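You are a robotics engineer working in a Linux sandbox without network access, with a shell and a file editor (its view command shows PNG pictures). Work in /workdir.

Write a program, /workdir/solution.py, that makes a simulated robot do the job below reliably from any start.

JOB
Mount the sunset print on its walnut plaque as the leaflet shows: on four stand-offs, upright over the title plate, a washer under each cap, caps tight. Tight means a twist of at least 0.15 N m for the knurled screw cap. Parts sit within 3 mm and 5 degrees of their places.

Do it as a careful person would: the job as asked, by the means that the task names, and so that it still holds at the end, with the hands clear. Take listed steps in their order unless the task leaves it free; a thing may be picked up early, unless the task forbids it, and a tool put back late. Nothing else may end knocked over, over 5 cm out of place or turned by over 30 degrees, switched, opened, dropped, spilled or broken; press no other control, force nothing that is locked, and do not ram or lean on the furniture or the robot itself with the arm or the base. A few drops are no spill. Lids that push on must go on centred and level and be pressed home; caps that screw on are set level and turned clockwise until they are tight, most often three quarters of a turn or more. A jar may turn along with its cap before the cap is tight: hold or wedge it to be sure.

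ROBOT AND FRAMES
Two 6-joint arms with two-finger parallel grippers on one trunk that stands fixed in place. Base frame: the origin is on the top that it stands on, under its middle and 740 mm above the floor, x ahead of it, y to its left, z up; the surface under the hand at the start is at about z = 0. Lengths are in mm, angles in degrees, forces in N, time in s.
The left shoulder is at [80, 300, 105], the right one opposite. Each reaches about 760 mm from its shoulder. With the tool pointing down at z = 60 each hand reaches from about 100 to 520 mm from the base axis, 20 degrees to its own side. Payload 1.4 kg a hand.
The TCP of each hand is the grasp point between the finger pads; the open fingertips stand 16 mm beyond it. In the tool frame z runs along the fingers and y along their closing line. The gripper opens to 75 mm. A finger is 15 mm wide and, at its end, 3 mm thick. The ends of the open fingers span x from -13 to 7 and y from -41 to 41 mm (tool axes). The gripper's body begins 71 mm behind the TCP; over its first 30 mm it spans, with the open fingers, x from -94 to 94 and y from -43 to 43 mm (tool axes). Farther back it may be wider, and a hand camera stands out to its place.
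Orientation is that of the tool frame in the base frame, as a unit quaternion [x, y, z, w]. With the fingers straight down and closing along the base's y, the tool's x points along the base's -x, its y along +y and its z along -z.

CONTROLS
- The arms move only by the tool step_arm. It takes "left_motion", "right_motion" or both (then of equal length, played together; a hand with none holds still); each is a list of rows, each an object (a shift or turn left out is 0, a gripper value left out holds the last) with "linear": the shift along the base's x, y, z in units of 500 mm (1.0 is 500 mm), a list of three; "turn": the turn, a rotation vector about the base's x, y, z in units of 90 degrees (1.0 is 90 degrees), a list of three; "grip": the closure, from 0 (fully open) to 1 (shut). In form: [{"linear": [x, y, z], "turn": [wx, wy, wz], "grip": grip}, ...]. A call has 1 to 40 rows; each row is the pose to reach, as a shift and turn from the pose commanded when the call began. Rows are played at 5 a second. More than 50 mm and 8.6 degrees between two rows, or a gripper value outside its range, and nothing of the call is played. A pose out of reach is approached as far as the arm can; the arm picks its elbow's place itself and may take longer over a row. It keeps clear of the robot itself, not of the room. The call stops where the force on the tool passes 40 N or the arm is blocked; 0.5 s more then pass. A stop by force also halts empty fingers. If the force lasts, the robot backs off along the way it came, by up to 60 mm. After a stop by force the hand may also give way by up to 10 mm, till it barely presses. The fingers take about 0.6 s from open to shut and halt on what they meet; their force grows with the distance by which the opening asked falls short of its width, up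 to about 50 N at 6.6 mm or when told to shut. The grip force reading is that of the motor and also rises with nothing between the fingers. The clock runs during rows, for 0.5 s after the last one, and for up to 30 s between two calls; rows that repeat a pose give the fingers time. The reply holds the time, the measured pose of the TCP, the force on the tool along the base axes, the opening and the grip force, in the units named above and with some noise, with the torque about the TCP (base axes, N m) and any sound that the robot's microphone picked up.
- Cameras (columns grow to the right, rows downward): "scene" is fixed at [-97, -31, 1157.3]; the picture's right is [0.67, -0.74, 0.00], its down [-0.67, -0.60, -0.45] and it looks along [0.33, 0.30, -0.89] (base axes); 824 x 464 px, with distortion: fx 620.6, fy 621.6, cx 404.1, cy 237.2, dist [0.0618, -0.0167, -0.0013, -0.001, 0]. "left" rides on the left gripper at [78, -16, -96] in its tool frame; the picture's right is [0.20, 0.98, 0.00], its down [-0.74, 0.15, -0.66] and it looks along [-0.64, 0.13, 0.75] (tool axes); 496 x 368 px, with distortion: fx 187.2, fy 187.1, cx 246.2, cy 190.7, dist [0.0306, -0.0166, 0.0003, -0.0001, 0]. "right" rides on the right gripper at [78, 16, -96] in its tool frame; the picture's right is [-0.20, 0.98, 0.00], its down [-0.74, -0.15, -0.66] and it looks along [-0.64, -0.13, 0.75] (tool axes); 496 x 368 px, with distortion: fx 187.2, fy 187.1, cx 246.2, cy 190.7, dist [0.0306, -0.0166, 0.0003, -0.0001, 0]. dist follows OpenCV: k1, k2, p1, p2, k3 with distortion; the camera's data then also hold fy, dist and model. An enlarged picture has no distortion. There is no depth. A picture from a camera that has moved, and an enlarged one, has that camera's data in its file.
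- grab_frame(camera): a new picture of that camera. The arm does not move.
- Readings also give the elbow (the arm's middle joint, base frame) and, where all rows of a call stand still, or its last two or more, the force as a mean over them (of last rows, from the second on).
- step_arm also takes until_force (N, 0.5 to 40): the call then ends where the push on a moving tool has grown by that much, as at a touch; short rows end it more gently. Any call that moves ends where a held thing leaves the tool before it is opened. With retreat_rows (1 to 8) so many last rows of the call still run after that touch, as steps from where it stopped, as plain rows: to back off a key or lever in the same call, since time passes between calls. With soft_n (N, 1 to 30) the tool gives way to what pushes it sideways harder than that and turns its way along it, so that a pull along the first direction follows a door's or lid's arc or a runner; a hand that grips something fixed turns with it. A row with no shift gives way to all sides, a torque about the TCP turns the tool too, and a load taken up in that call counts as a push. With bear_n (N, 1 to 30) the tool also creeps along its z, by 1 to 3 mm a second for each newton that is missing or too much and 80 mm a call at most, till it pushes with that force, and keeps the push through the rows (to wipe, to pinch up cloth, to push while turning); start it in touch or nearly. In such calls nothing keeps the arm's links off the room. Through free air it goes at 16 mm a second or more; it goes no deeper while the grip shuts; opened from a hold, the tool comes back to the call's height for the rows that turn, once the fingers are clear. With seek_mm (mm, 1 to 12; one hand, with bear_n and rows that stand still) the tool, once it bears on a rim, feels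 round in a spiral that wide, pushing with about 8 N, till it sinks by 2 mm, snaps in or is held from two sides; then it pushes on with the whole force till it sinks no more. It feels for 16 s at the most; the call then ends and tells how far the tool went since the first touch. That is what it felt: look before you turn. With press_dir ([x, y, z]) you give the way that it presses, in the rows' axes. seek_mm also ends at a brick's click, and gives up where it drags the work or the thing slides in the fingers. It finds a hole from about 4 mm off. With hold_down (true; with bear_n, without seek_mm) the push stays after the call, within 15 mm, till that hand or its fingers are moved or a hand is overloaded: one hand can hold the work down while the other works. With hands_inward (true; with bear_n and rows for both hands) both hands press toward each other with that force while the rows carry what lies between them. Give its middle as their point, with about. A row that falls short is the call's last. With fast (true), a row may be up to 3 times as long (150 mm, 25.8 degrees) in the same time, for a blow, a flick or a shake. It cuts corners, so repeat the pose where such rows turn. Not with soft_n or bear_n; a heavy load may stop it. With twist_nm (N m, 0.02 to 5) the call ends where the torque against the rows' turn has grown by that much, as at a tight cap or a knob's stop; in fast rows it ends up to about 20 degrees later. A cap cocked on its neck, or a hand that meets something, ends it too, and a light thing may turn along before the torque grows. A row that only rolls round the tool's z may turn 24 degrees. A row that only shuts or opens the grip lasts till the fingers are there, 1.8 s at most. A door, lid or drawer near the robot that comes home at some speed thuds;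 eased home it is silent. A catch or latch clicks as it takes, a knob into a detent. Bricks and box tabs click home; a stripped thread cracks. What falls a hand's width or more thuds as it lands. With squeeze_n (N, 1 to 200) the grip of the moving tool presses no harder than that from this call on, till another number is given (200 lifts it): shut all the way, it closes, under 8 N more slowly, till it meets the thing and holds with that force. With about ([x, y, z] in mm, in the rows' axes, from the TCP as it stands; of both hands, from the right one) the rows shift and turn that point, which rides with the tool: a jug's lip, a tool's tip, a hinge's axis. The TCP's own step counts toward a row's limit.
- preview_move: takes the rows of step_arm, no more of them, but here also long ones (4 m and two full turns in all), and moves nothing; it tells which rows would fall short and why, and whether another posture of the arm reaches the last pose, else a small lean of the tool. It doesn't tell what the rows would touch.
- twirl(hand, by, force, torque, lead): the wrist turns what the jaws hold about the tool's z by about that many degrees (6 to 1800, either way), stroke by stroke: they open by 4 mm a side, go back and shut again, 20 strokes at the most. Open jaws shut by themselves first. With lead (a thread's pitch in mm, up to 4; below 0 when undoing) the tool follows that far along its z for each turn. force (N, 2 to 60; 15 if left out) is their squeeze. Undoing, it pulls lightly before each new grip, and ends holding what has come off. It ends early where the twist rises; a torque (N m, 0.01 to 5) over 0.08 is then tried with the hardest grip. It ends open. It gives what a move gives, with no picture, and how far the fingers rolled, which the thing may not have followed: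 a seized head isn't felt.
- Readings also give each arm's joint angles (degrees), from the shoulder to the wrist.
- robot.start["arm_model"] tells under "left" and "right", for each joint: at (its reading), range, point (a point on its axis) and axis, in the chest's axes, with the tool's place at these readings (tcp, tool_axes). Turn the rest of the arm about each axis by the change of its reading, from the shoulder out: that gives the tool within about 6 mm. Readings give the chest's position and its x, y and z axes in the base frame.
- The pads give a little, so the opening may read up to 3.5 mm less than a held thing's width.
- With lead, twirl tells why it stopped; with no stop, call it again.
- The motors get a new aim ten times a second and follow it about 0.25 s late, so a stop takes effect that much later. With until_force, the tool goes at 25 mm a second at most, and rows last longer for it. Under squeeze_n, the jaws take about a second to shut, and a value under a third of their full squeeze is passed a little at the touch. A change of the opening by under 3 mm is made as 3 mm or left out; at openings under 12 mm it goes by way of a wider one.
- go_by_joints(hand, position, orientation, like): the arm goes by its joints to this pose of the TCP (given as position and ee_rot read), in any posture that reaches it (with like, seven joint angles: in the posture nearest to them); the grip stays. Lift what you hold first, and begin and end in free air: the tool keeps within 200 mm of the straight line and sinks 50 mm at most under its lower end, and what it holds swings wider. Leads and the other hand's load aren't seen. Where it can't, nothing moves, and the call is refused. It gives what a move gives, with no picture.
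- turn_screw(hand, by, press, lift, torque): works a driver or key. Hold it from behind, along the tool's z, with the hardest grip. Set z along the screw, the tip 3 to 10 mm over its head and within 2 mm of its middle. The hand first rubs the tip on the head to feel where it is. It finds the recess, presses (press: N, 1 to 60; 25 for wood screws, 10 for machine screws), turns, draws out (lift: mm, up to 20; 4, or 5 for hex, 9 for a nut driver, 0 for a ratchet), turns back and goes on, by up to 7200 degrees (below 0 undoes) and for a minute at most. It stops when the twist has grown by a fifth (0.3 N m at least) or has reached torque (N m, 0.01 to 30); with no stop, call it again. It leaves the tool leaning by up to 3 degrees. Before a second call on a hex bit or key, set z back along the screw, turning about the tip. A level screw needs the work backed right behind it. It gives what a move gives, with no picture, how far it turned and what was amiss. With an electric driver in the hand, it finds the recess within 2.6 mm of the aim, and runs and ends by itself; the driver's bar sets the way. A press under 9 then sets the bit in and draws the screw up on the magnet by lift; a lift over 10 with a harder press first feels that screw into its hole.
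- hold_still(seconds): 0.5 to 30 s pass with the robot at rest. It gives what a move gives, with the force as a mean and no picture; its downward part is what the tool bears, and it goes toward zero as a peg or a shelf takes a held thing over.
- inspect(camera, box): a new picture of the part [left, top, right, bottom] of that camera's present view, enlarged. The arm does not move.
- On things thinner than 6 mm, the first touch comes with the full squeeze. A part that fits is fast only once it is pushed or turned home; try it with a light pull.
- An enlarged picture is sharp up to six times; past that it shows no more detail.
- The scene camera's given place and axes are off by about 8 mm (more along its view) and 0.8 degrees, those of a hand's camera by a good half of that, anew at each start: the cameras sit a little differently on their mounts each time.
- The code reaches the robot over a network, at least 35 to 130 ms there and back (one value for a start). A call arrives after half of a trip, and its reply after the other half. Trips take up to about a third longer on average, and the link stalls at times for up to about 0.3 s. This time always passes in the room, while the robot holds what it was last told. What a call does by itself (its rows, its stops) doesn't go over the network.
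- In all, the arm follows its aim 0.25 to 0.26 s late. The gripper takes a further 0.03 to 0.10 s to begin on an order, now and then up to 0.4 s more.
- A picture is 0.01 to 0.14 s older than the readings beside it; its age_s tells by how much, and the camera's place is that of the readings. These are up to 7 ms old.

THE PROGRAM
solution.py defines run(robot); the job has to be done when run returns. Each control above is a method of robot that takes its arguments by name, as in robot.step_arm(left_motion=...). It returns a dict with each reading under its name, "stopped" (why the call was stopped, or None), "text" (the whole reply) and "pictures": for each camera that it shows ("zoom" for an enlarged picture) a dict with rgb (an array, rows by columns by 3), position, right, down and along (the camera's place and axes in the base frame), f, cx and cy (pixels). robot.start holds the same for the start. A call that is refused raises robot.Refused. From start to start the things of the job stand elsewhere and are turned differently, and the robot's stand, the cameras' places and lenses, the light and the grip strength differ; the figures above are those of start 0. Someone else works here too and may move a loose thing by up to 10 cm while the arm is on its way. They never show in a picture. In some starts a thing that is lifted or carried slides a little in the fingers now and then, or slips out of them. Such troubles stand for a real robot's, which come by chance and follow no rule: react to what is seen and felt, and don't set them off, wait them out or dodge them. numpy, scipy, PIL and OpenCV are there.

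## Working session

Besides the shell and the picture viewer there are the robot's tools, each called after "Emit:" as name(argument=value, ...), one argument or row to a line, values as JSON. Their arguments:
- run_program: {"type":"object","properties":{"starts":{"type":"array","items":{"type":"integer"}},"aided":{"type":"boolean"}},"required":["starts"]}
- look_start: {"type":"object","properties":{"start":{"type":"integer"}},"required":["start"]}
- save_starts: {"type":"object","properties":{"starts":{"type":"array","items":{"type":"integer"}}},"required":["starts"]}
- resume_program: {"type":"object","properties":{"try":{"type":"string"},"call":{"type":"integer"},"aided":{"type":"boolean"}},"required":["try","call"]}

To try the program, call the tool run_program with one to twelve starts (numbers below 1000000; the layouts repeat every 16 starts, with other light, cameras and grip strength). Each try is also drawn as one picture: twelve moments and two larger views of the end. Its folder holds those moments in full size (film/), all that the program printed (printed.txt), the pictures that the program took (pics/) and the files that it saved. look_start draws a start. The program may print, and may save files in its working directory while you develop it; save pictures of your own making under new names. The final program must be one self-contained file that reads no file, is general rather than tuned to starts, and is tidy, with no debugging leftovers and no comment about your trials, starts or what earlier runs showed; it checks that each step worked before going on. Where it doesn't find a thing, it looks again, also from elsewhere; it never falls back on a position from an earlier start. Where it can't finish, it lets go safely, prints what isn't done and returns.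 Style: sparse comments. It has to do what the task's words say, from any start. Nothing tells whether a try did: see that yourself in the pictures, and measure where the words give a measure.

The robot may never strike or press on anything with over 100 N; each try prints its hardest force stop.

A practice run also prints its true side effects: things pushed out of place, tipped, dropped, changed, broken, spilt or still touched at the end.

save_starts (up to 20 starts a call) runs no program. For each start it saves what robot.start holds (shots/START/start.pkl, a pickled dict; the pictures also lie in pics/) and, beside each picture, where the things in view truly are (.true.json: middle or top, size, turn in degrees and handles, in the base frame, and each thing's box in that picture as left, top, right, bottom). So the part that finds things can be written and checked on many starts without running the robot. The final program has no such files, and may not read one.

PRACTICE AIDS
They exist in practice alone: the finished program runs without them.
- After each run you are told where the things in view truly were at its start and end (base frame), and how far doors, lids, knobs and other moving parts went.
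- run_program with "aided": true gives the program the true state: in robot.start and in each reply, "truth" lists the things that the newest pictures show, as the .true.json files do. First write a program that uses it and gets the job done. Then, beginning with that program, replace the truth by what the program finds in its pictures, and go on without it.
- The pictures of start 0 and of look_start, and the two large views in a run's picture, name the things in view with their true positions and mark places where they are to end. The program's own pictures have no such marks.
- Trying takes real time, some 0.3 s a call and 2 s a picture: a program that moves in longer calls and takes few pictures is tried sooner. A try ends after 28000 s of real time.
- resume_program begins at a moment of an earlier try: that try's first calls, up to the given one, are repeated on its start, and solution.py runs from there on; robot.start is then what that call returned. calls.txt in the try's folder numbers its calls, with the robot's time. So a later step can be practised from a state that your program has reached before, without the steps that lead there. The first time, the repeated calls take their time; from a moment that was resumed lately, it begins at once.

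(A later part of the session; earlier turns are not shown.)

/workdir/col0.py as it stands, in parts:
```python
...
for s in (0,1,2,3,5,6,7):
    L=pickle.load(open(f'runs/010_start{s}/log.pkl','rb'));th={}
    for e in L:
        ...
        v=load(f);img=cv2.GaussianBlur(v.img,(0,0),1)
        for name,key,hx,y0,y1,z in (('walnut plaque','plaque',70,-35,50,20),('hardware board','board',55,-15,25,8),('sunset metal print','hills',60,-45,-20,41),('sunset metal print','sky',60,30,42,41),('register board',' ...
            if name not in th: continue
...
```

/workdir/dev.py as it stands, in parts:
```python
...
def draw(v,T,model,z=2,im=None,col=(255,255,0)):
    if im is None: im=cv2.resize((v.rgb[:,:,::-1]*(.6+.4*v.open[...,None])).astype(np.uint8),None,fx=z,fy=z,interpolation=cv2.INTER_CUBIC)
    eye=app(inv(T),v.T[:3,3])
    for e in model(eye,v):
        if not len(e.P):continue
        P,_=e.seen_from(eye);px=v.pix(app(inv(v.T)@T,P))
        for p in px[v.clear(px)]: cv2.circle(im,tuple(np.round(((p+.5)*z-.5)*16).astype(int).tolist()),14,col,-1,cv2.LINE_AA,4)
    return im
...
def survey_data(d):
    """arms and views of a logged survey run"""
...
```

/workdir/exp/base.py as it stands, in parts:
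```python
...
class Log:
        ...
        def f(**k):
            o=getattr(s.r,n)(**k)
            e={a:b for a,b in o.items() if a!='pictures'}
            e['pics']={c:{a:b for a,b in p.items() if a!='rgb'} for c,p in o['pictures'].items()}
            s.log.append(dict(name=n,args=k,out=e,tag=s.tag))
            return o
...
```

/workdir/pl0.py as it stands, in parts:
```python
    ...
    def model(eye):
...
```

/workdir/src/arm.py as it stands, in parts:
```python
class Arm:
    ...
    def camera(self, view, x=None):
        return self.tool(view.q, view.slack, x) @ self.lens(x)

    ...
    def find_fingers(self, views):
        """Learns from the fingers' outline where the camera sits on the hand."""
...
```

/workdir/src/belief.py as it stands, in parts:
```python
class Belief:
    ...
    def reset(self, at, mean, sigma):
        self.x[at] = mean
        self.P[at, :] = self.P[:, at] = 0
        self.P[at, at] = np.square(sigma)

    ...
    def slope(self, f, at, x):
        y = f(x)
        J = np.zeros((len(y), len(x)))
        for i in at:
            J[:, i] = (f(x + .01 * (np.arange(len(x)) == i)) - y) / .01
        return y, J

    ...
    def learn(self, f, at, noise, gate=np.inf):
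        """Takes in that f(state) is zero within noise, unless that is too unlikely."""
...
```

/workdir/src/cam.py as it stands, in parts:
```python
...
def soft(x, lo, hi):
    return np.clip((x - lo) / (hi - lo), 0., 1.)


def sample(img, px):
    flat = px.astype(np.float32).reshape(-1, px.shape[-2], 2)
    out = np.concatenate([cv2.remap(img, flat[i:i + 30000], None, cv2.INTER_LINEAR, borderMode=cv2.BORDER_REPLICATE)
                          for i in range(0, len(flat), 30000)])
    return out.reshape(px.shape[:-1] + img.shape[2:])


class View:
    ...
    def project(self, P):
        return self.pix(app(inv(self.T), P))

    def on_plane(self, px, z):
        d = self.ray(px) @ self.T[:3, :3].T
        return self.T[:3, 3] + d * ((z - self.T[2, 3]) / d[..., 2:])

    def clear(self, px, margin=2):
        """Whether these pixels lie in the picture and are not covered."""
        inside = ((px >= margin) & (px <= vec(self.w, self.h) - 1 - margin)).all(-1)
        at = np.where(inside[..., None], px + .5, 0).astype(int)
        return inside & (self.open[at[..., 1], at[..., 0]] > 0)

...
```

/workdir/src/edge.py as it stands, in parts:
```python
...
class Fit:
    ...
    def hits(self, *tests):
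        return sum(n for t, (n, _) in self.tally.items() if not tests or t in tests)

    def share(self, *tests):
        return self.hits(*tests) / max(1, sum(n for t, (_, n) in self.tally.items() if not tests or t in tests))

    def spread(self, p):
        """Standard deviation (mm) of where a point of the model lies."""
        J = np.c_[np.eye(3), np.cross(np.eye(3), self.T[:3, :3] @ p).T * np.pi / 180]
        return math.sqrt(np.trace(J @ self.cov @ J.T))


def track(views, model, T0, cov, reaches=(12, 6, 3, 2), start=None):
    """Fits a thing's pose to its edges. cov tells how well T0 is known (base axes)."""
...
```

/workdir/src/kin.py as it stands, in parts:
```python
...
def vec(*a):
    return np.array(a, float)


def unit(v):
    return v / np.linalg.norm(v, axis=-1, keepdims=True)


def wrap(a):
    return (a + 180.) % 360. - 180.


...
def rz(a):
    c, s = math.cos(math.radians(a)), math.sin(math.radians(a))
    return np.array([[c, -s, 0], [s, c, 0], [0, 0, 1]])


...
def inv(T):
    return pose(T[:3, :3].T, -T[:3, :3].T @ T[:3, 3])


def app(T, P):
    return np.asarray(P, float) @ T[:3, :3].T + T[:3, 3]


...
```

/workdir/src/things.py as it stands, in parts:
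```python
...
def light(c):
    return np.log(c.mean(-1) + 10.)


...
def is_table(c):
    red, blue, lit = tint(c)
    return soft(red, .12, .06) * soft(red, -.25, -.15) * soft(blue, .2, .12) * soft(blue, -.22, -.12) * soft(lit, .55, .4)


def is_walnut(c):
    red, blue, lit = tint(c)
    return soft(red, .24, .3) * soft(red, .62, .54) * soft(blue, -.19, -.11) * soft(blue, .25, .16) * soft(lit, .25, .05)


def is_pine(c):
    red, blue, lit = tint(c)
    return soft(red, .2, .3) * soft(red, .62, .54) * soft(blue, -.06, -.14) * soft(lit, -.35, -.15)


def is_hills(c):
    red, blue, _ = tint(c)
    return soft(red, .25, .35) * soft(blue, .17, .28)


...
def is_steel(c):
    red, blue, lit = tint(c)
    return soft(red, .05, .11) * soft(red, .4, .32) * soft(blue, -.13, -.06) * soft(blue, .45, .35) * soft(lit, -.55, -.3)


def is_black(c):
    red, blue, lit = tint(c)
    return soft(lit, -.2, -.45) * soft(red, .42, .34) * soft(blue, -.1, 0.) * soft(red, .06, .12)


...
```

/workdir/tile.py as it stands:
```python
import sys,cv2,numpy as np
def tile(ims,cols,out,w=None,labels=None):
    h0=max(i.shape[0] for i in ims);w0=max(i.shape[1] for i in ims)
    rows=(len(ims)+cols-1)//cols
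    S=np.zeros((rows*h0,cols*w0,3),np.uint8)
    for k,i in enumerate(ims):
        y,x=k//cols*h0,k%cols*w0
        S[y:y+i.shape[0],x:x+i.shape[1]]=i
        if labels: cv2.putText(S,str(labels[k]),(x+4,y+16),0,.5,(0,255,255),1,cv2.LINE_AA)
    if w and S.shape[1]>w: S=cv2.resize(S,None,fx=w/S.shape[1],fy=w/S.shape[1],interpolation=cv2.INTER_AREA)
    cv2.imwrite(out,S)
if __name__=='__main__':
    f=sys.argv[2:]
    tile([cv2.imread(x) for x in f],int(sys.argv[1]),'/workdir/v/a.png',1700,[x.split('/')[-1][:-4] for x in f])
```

View /workdir/v/a.png

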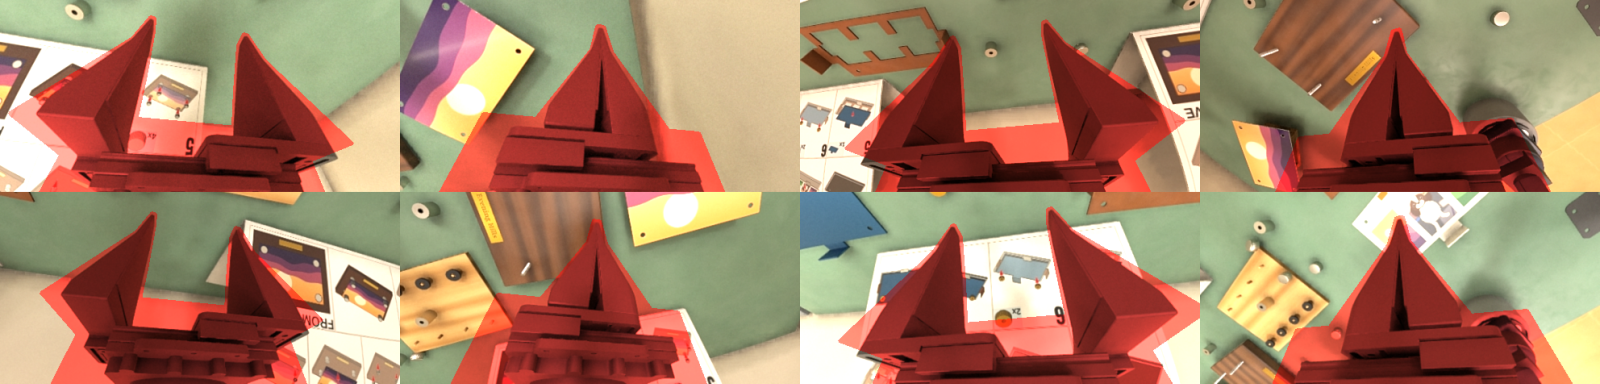

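```bash
cd /workdir; cat > src/find.py <<'E'


class Map:
    """A grid over the table."""

    def __init__(self, step, x=(-40, 760), y=(-800, 1200)):
        self.step, self.origin = step, vec(x[0], y[0])
        self.xy = np.stack(np.meshgrid(np.arange(*x, step), np.arange(*y, step), indexing='ij'), -1)

    def seen(self, view, z):
        """The picture laid on the level z, and how well each cell is seen."""
        P = np.dstack([self.xy, np.full(self.xy.shape[:2], z)])
        px, way = view.project(P), unit(view.T[:3, 3] - P)
        blur = max(.5, .35 * self.step * view.f[0] / 300)
        return sample(cv2.GaussianBlur(view.img, (0, 0), blur), px), view.clear(px) * soft(way[..., 2], .3, 1.) ** 2

    def evidence(self, views, z, tests):
        total, weight = np.zeros((len(tests),) + self.xy.shape[:2]), .02
        for view in views:
            c, w = self.seen(view, z)
            total += [(2 * test(c) - 1) * w for test in tests]
            weight = weight + w
        return dict(zip(tests, (total / weight).astype(np.float32)))

    def read(self, values, P):
        at = (P[..., :2] - self.origin) / self.step
        return ndimage.map_coordinates(values, np.moveaxis(at, -1, 0), order=1, mode='nearest')


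def within(P, size, grow=0.):
    return (np.abs(P[..., :2]) < size[:2] + grow).all(-1)


def plaque_pattern(P):
    inner, title = within(P, PLAQUE, -6), within(P - (0, -74.7, 0), vec(40., 9.))
    return {is_walnut: inner * ~title - 1. * (within(P, PLAQUE, 26) & ~within(P, PLAQUE, 8)), is_sky: 4. * title}


def board_pattern(P):
    return {is_pine: within(P, BOARD, -6) - 1. * (within(P, BOARD, 26) & ~within(P, BOARD, 8))}


def print_pattern(P):
    inner, outer = within(P, PRINT, -5), within(P, PRINT, 24) & ~within(P, PRINT, 8)
    return {is_hills: inner * (P[..., 1] < -10) - .5 * outer, is_sky: inner * (P[..., 1] > 10) - .5 * outer,
            is_table: .4 * outer}


def matches(views, pattern, z, count=3):
    """The likeliest places (x, y, yaw) of a pattern of colours, with their scores."""
    grid, patch = Map(8), Map(8, (-184, 185), (-184, 185))
    P = np.dstack([patch.xy, 0 * patch.xy[..., 0]])
    maps = grid.evidence(views, z, list(pattern(P)))
    yaws, scores = np.arange(-180, 180, 8), []
    for yaw in yaws:
        kernels = pattern(P @ rz(yaw))
        scores.append(sum(cv2.filter2D(maps[t], -1, k.astype(np.float32), borderType=cv2.BORDER_CONSTANT)
                          for t, k in kernels.items()) / sum(np.abs(k).sum() for k in kernels.values()))
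    scores, out = np.array(scores), []
    for _ in range(count):
        k, i, j = np.unravel_index(scores.argmax(), scores.shape)
        out.append((vec(*grid.xy[i, j], yaws[k]), scores[k, i, j]))
        near = np.linalg.norm(grid.xy - grid.xy[i, j], axis=-1) < 70
        scores[(np.abs(wrap(yaws - yaws[k])) < 50)[:, None, None] & near] = -1
    return out


class Thing:
    """A large flat thing whose place the belief keeps."""
    PLAY = np.r_[[.25] * 3, [.06] * 6, np.zeros(12)]

    def __init__(self, belief, model, pattern, z, top):
        self.belief, self.model, self.pattern, self.z, self.top = belief, model, pattern, z, top
        self.at, self.known = belief.add(np.zeros(3), np.ones(3)), False

    def pose(self, x=None):
        px, py, yaw = (self.belief.x if x is None else x)[self.at]
        return pose(rz(yaw), (px, py, self.z))

    def measure(self, view):
        """Fits the thing in this picture, beginning where it is believed to be."""
        arm, belief = view.arm, self.belief
        arm.place(view)
        eye, T0 = view.T, self.pose()

        def appears(x):
            return eye @ inv(arm.camera(view, x)) @ self.pose(x)

        J = belief.slope(lambda x: gap(appears(x), T0), np.r_[arm.at, self.at], belief.x)[1]
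        play = J[:, arm.at] * self.PLAY ** 2 @ J[:, arm.at].T
        cov = J @ belief.P @ J.T + play
        wide = 2.5 * Fit(T0, cov).spread(vec(80., 60., 0.)) * view.f[0] / (eye[2, 3] - self.top)
        fit = track([view], self.model, T0, cov, [r for r in (32, 20, 12, 7) if r < 1.6 * wide] + [4, 2])
        fit.view, fit.appears, fit.play = view, appears, play
        return fit

    def accept(self, fit, gate=40.):
        blur = np.linalg.inv(fit.info + 1e-6 * np.eye(6))
        surprise = self.belief.learn(lambda x: gap(fit.appears(x), fit.T) - blur @ fit.pull,
                                     np.r_[fit.view.arm.at, self.at], blur + fit.play, gate)
        return surprise < gate

    def watch(self, view, share=.55):
        """Learns from this picture if it shows the thing. Gives the fit, placed anew, or None."""
        fit = self.measure(view)
        if fit.hits() < 30 or fit.share() < share or not self.accept(fit):
            return None
        before = view.T
        view.arm.place(view)
        fit.T = view.T @ inv(before) @ fit.T
        return fit

    def find(self, views):
        """Searches these pictures for the thing, wherever it may be."""
        saved, best = (self.belief.x.copy(), self.belief.P.copy()), None
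        for view in views:
            view.arm.place(view)
        for place, score in matches(views, self.pattern, self.top):
            if score < .25:
                break
            self.belief.reset(self.at, place, (15., 15., 8.))
            rim = app(self.pose(), np.concatenate([e.P for e in self.model(vec(0., 0., 500.), None)]))
            for view in sorted(views, key=lambda v: -(v.clear(v.project(rim)) * unit(v.T[:3, 3] - rim)[:, 2]).sum())[:2]:
                fit = self.measure(view)
                fit.worth = fit.hits() * fit.share() ** 2 * score
                sure = fit.share() > .6 and fit.hits() > 50 and fit.spread(vec(80., 60., 0.)) < 4
                if sure and (best is None or fit.worth > best[0].worth):
                    best = fit, place
        self.belief.x, self.belief.P = saved
        if best is None:
            return False
        fit, place = best
        self.belief.reset(self.at, place, (40., 40., 20.))
        self.known = self.accept(fit)
        for view in views:
            if self.known and view is not fit.view:
                self.watch(view)
        return self.known
E
cat > t.py <<'E'
import os;os.environ['MORE']='find'
exec(open('dev.py').read())
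ims=[]
for s in (0,1,2,3,5,6,7):
    r,B,arms,views,truth=survey_data(f'runs/010_start{s}');th={t['name']:t for t in truth}
    for side,a in arms.items(): a.find_fingers(views[side][:3])
    T={'walnut plaque':Thing(B,plaque_model,plaque_pattern,0,20),'hardware board':Thing(B,board_model,board_pattern,0,8),'sunset metal print':Thing(B,print_model,print_pattern,41,41)}
    t0=time.time()
    for n,t in T.items():
        m=matches(views['left'],t.pattern,t.top);ok=t.find(views['left'])
        print(s,n[:6],ok,[round(float(x[1]),2) for x in m],end=' | ')
    print(f'{time.time()-t0:.1f}s')
    for n,t in T.items():
        if n in th: print('    ',n[:6],B.x[t.at]-[*th[n]['centre'][:2],th[n]['yaw']],[f'{(f:=t.measure(v)).hits()}:{f.share():.2f}' for v in views['left']])
    print('     cal',B.x[arms['left'].at])
    if s in (0,7):
        for v in views['left']:
            v.arm.place(v);im=None
            for t in T.values(): im=draw(v,t.pose(),t.model,1,im)
            ims.append(im)
tile(ims,4,'v/a.png',1900)
E
python3 t.py
```

```text
0 walnut True [0.89, 0.76, 0.45] | 0 hardwa True [0.85, 0.85, 0.62] | 0 sunset True [0.88, 0.47, 0.45] | 2.8s
     walnut [ 1.21  1.19 -0.32] ['105:0.90', '148:0.80', '290:0.91', '167:0.81', '33:1.00', '0:0.00']
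     hardwa [-2.53 -0.58 -0.63] ['69:1.00', '26:0.76', '92:0.97', '55:1.00', '155:0.99', '40:1.00']
     sunset [ 5.77  0.48 -1.23] ['16:1.00', '72:0.94', '89:0.99', '0:0.00', '0:0.00', '0:0.00']
     cal [-2.31  6.91 -1.51 -0.33 -0.01 -0.45 -0.19 -1.43 -1.65 -1.95 -3.5  -2.32 -0.46  0.23  0.16  0.1   0.1   0.13  0.08  0.1   0.05]
1 walnut True [0.88, 0.73, 0.42] | 1 hardwa True [0.85, 0.84, 0.64] | 1 sunset True [0.86, 0.46, 0.45] | 2.7s
     walnut [-0.66  0.83 -0.07] ['78:1.00', '213:0.90', '311:0.91', '209:0.86', '111:1.00', '3:1.00']
     hardwa [ -1.87  -0.51 179.84] ['52:1.00', '10:0.83', '71:0.91', '63:1.00', '129:1.00', '128:1.00']
     sunset [-0.23  1.18 -0.41] ['24:1.00', '70:1.00', '92:0.98', '0:0.00', '0:0.00', '0:0.00']
     cal [ 3.41  2.8  -0.07 -0.    0.24  0.07  0.76 -0.67 -1.3   5.05  1.41  0.17 -0.23 -0.34 -0.15  0.09  0.09  0.12  0.12  0.11  0.1 ]
2 walnut True [0.89, 0.73, 0.43] | 2 hardwa True [0.68, 0.67, 0.53] | 2 sunset True [0.79, 0.42, 0.37] | 2.8s
     walnut [0.86 1.57 0.37] ['60:0.88', '7:0.64', '99:0.93', '136:0.95', '211:0.92', '276:1.00']
     hardwa [  2.1    0.55 180.53] ['0:0.00', '0:0.00', '1:1.00', '0:0.00', '0:0.00', '142:0.94']
     sunset [-1.04  0.5   0.27] ['42:1.00', '129:0.95', '136:0.84', '72:0.78', '25:0.83', '0:0.00']
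     cal [12.67 -1.32 -6.78 -0.03 -0.5   0.16  2.98  0.5  -0.08 -7.82  2.31  7.1   0.39  0.05 -0.22  0.02  0.14  0.08  0.07  0.11  0.09]
3 walnut True [0.88, 0.72, 0.4] | 3 hardwa True [0.85, 0.85, 0.63] | 3 sunset True [0.9, 0.45, 0.39] | 2.6s
     walnut [-0.47  3.04 -0.15] ['4:1.00', '274:0.92', '166:0.98', '1:1.00', '0:0.00', '0:0.00']
     hardwa [ -2.15   0.72 179.51] ['95:0.93', '52:0.93', '91:0.97', '155:0.91', '52:0.95', '17:1.00']
     sunset [ 0.71  1.92 -0.87] ['0:0.00', '161:0.99', '0:0.00', '0:0.00', '0:0.00', '0:0.00']
     cal [-10.39   2.6    8.48   0.16   1.69  -0.43  -2.17  -1.45   0.71   4.84   0.24  -1.41  -1.14  -0.45   0.14   0.18   0.04   0.01   0.     0.1    0.1 ]
5 walnut True [0.81, 0.68, 0.43] | 5 hardwa True [0.86, 0.86, 0.63] | 5 sunset True [0.88, 0.5, 0.43] | 2.7s
     walnut [0.02 0.39 0.06] ['170:0.91', '196:0.96', '274:0.93', '203:0.87', '17:1.00', '0:0.00']
     hardwa [ 1.85 -0.83  0.72] ['49:1.00', '28:1.00', '75:0.97', '75:1.00', '157:1.00', '101:1.00']
     sunset [-0.76  1.68  0.52] ['28:0.93', '77:0.99', '101:0.99', '0:0.00', '0:0.00', '0:0.00']
     cal [-16.27  -4.1    0.11   0.11   0.13  -0.65  -3.48   0.89   1.61   7.03   2.21  -2.69  -0.22  -0.19  -0.18   0.09   0.06   0.08   0.13   0.09   0.1 ]
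6 walnut True [0.83, 0.68, 0.4] | 6 hardwa True [0.8, 0.8, 0.59] | 6 sunset True [0.82, 0.39, 0.37] | 2.6s
     walnut [-1.76  0.36  0.33] ['88:0.95', '154:0.94', '306:0.95', '41:0.93', '0:0.00', '0:0.00']
     hardwa [ -0.29  -0.27 180.25] ['73:1.00', '55:1.00', '110:0.98', '129:0.96', '134:1.00', '51:1.00']
     sunset [-1.34  2.93  0.45] ['0:0.00', '152:0.94', '25:0.96', '0:0.00', '0:0.00', '0:0.00']
     cal [-9.27 -3.36  0.66 -0.   -0.06 -0.18 -2.13  0.62  2.07 -2.8   1.99  0.54 -0.09  0.15 -0.43  0.1   0.02  0.09  0.07  0.12  0.12]
7 walnut True [0.9, 0.7, 0.42] | 7 hardwa True [0.71, 0.7, 0.51] | 7 sunset True [0.85, 0.46, 0.4] | 2.7s
     walnut [-0.43 -0.21  0.01] ['143:0.99', '93:0.87', '130:0.93', '170:0.80', '306:0.88', '110:0.91']
     hardwa [ 0.78 -2.44  0.01] ['0:0.00', '0:0.00', '16:1.00', '27:0.87', '0:0.00', '89:0.90']
     sunset [-0.92 -0.13  0.35] ['65:0.94', '74:0.85', '126:0.93', '60:0.98', '0:0.00', '0:0.00']
     cal [ 4.54 -0.68 -5.04 -0.04 -0.65 -0.27  1.33  0.02  1.07 -5.09  5.   -0.28 -0.62  0.04 -0.34  0.05  0.19  0.08  0.04  0.12  0.08]
```

```bash
cd /workdir; cat > src/parts.py <<'E'


class Kind:
    def __init__(self, name, radius, height, hole):
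        self.name, self.radius, self.height, self.hole = name, radius, height, hole


BARREL, WASHER, CAP = Kind('barrel', 10.5, 19., 3.5), Kind('washer', 10.5, 3., 3.25), Kind('cap', 11., 12., 0.)


def band(values, step, inner, outer):
    """Means over a ring round every cell."""
    n = int(outer / step) + 1
    r = step * np.hypot(*np.mgrid[-n:n + 1, -n:n + 1])
    kernel = (soft(r, outer + step / 2, outer - step / 2) * soft(r, inner - step / 2, inner + step / 2)).astype(np.float32)
    return cv2.filter2D(values.astype(np.float32), -1, kernel / kernel.sum())


def discs(view, z=17., middle=None, span=360.):
    """Round tops of a part's size in a picture: kind, pixel and score of each."""
    step = 1.5
    x, y = view.T[:2, 3] if middle is None else middle[:2]
    grid = Map(step, (x - span, x + span), (y - span, y + span))
    c, weight = grid.seen(view, z)
    shown = weight > .03
    whole = (band(shown, step, -9, 9.) > .97) & (band(shown, step, 13., 19.) > .6)
    steel, black, lit = is_steel(c), is_black(c), light(c)

    def around(values):
        return band(values * shown, step, 13.5, 19.) / np.maximum(band(shown, step, 13.5, 19.), .1)

    hole = band(lit, step, 5., 8.5) - band(lit, step, -9, 2.2)
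    ground = np.maximum.reduce([is_table(c), is_pine(c), is_walnut(c), is_hills(c)])
    scores = (band(steel, step, 4.5, 9.) - around(steel)) * soft(around(ground), .3, .7), \
        (band(black, step, 4.5, 9.) - around(black)) * soft(around(ground), .2, .6)
    out = []
    for dark, score in enumerate(scores):
        score = cv2.GaussianBlur(score, (0, 0), .8) * whole
        for i, j in zip(*np.nonzero((score > .35) & (score == ndimage.maximum_filter(score, 15)))):
            near = hole[max(i - 2, 0):i + 3, max(j - 2, 0):j + 3].max()
            kind = WASHER if dark else BARREL if near > .25 else CAP
            out.append((kind, view.project(vec(*grid.xy[i, j], z)), score[i, j], weight[i, j], near))
    return out
E
cat > t.py <<'E'
import os;os.environ['MORE']='find parts'
exec(open('dev.py').read())
ims=[];lab=[];D={}
for s in (0,1,2,3,5,6,7):
    r,B,arms,views,truth=survey_data(f'runs/010_start{s}');th={t['name']:t for t in truth}
    for side,a in arms.items(): a.find_fingers(views[side][:3])
    T={'walnut plaque':Thing(B,plaque_model,plaque_pattern,0,20),'hardware board':Thing(B,board_model,board_pattern,0,8),'sunset metal print':Thing(B,print_model,print_pattern,41,41)}
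    for n,t in T.items(): t.find(views['left'])
    for v in views['right'][1:]+views['right']:
        for t in T.values(): t.watch(v)
    D[s]=(views,truth,T)
    parts=[t for t in truth if t['size'][0]<25];cnt=np.zeros(len(parts),int);t0=time.time();bad=[]
    for v in views['left']+views['right']:
        v.arm.place(v)
        for kind,px,sc,w,h in discs(v):
            d=[np.linalg.norm(v.on_plane(px,t['foot_top_z'][1])[:2]-t['centre'][:2]) for t in parts];k=int(np.argmin(d))
            if d[k]<12 and kind.name in parts[k]['name']: cnt[k]+=1;parts[k].setdefault('sc',[]).append(round(float(sc),1))
            else:
                p=v.on_plane(px,17.)
                if p[0]<555 and -480<p[1]:
                    ims.append(cv2.resize(cv2.getRectSubPix(v.rgb[:,:,::-1].copy(),(40,40),tuple(px.tolist())),None,fx=3,fy=3));lab.append(f'{kind.name[0]}{"!" if d[k]<12 else ""} {sc:.1f} {w:.1f} {h:.1f}')
    print(s,len(parts),f'{time.time()-t0:.1f}s',[(t['name'].split()[-1][0],t.get('sc')) for t in parts if 'washer' not in t['name']],[c for c,t in zip(cnt.tolist(),parts) if 'washer' in t['name']])
print(len(ims));tile(ims[:70],14,'v/a.png',1700,lab)
E
python3 t.py
```

```text
0 12 2.6s [('b', [1.0, 0.8, 1.0, 1.0, 0.9]), ('b', [1.0, 0.6, 1.0, 1.0, 0.9]), ('b', [1.0, 0.4, 1.0]), ('b', [1.0, 1.0]), ('c', [1.0, 0.8]), ('c', [0.9, 1.0]), ('c', [0.9, 1.0, 1.0]), ('c', [1.0, 1.0, 1.0])] [4, 5, 3, 2]
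1 12 2.6s [('b', [1.0, 1.0, 1.0]), ('b', None), ('b', [1.0, 1.0, 1.0]), ('b', [1.0, 1.0]), ('c', [1.0, 1.0]), ('c', [0.7, 0.9]), ('c', [1.0, 1.0, 0.9, 1.0]), ('c', [1.0, 1.0])] [5, 4, 3, 2]
2 12 2.6s [('b', [1.0, 1.0, 0.9, 1.0]), ('b', [0.4, 0.6, 1.0, 1.0, 0.9]), ('b', [1.0, 1.0, 1.0]), ('b', [1.0, 1.0]), ('c', [0.8, 1.0]), ('c', [0.9, 0.6, 1.0]), ('c', [1.0, 1.0, 1.0, 0.9]), ('c', [1.0, 0.9])] [3, 5, 4, 5]
3 12 2.6s [('b', [1.0, 0.9, 1.0, 1.0, 1.0]), ('b', [1.0]), ('b', [1.0, 1.0, 1.0]), ('b', [1.0, 1.0, 0.6]), ('c', [0.9, 1.0, 0.9]), ('c', [1.0, 0.6, 0.9, 1.0, 0.9]), ('c', [0.9, 0.9, 1.0, 0.9, 1.0]), ('c', [0.7, 1.0, 1.0])] [3, 4, 3, 4]
5 12 2.6s [('b', [1.0, 0.5]), ('b', [1.0, 1.0]), ('b', [1.0, 1.0, 0.9, 0.9]), ('b', [1.0, 1.0]), ('c', [1.0, 1.0, 1.0]), ('c', [1.0, 1.0, 1.0]), ('c', [0.9, 0.5, 1.0]), ('c', [1.0, 1.0])] [4, 5, 4, 3]
6 12 2.6s [('b', [1.0, 1.0, 1.0]), ('b', [1.0, 1.0, 0.9]), ('b', [0.7, 0.6, 1.0, 1.0, 0.9]), ('c', [0.8, 1.0]), ('c', [1.0, 1.0, 1.0]), ('c', [0.7, 1.0, 0.9]), ('c', [1.0, 0.9, 1.0, 1.0]), ('b', [1.0])] [3, 3, 4, 4]
7 12 2.7s [('b', [0.9, 1.0, 1.0]), ('b', [1.0, 1.0, 1.0, 1.0]), ('b', [0.7, 1.0]), ('b', [0.8, 1.0, 1.0, 1.0, 0.9]), ('c', [1.0, 1.0]), ('c', [1.0, 1.0, 1.0]), ('c', [1.0, 1.0, 1.0, 1.0]), ('c', [0.9, 1.0, 1.0, 1.0])] [2, 3, 3, 5]
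701
```

View /workdir/v/a.png

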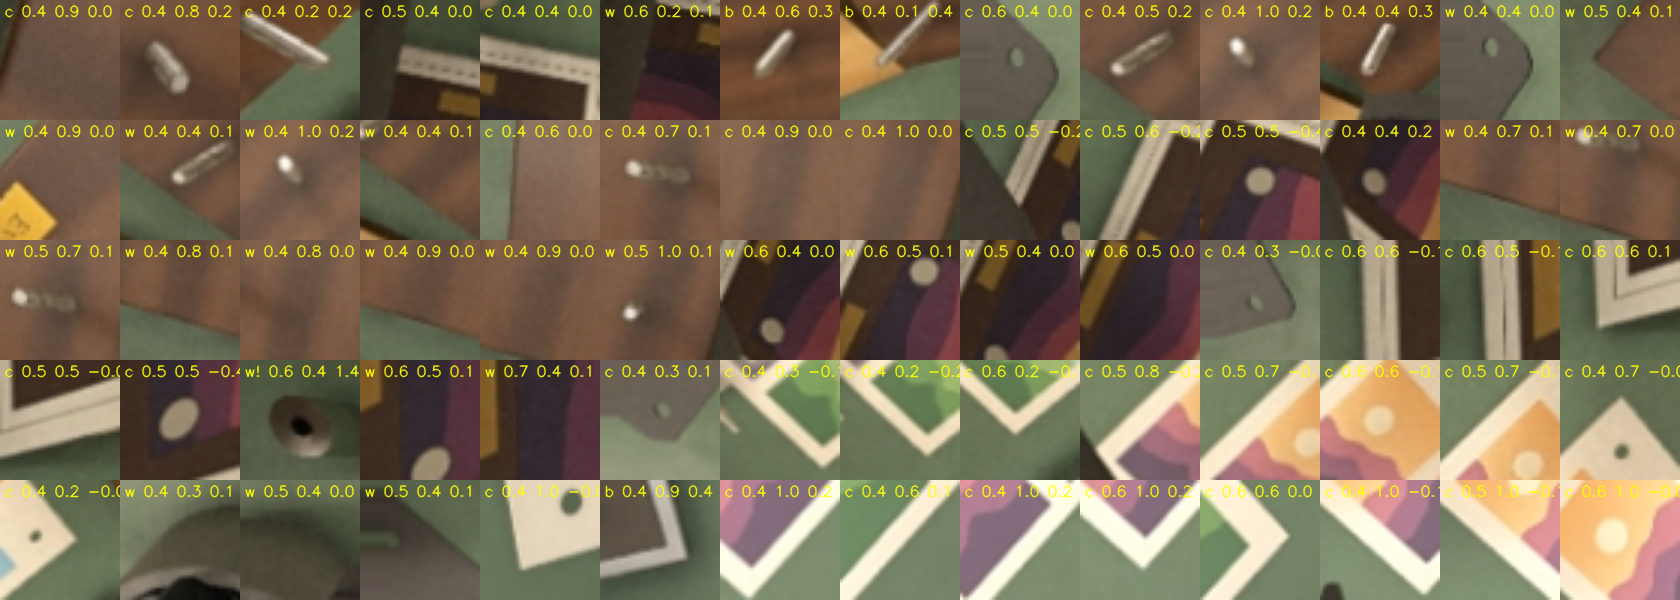

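```bash
cd /workdir; cat > t2.py <<'E'
import os;os.environ['MORE']='find parts'
exec(open('dev.py').read())
ims=[];lab=[]
for s in (1,3,7):
    r,B,arms,views,truth=survey_data(f'runs/010_start{s}')
    for side,a in arms.items(): a.find_fingers(views[side][:3])
    T=[Thing(B,plaque_model,plaque_pattern,0,20),Thing(B,board_model,board_pattern,0,8)]
    for t in T: t.find(views['left'])
    for v in views['right'][1:]+views['right']:
        for t in T: t.watch(v)
    for t in truth:
        if t['size'][0]<26 and (t['tilt']>2 or t['centre'][:2]==[425,186]):
            print(s,t)
            for v in views['left']+views['right']:
                v.arm.place(v);px=v.project(vec(*t['centre']))
                if v.clear(px,8): ims.append(cv2.resize(cv2.getRectSubPix(v.rgb[:,:,::-1].copy(),(50,50),tuple(px.tolist())),None,fx=4,fy=4,interpolation=cv2.INTER_CUBIC));lab.append(s)
tile(ims,7,'v/a.png',1700,lab)
E
python3 t2.py
```

```text
1 {'name': 'stand-off barrel', 'centre': [425.0, 186.0, 10.0], 'size': [21.0, 21.0, 19.0], 'yaw': -90.0, 'tilt': 90, 'foot_top_z': [-4.0, 23.0]}
3 {'name': 'knurled screw cap', 'centre': [407.0, 221.0, 10.0], 'size': [22.0, 22.0, 12.0], 'yaw': 76.0, 'tilt': 29, 'foot_top_z': [-1.0, 22.0]}
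7 {'name': 'knurled screw cap', 'centre': [357.0, -176.0, 10.0], 'size': [22.0, 22.0, 12.0], 'yaw': 136.0, 'tilt': 24, 'foot_top_z': [-1.0, 21.0]}
```

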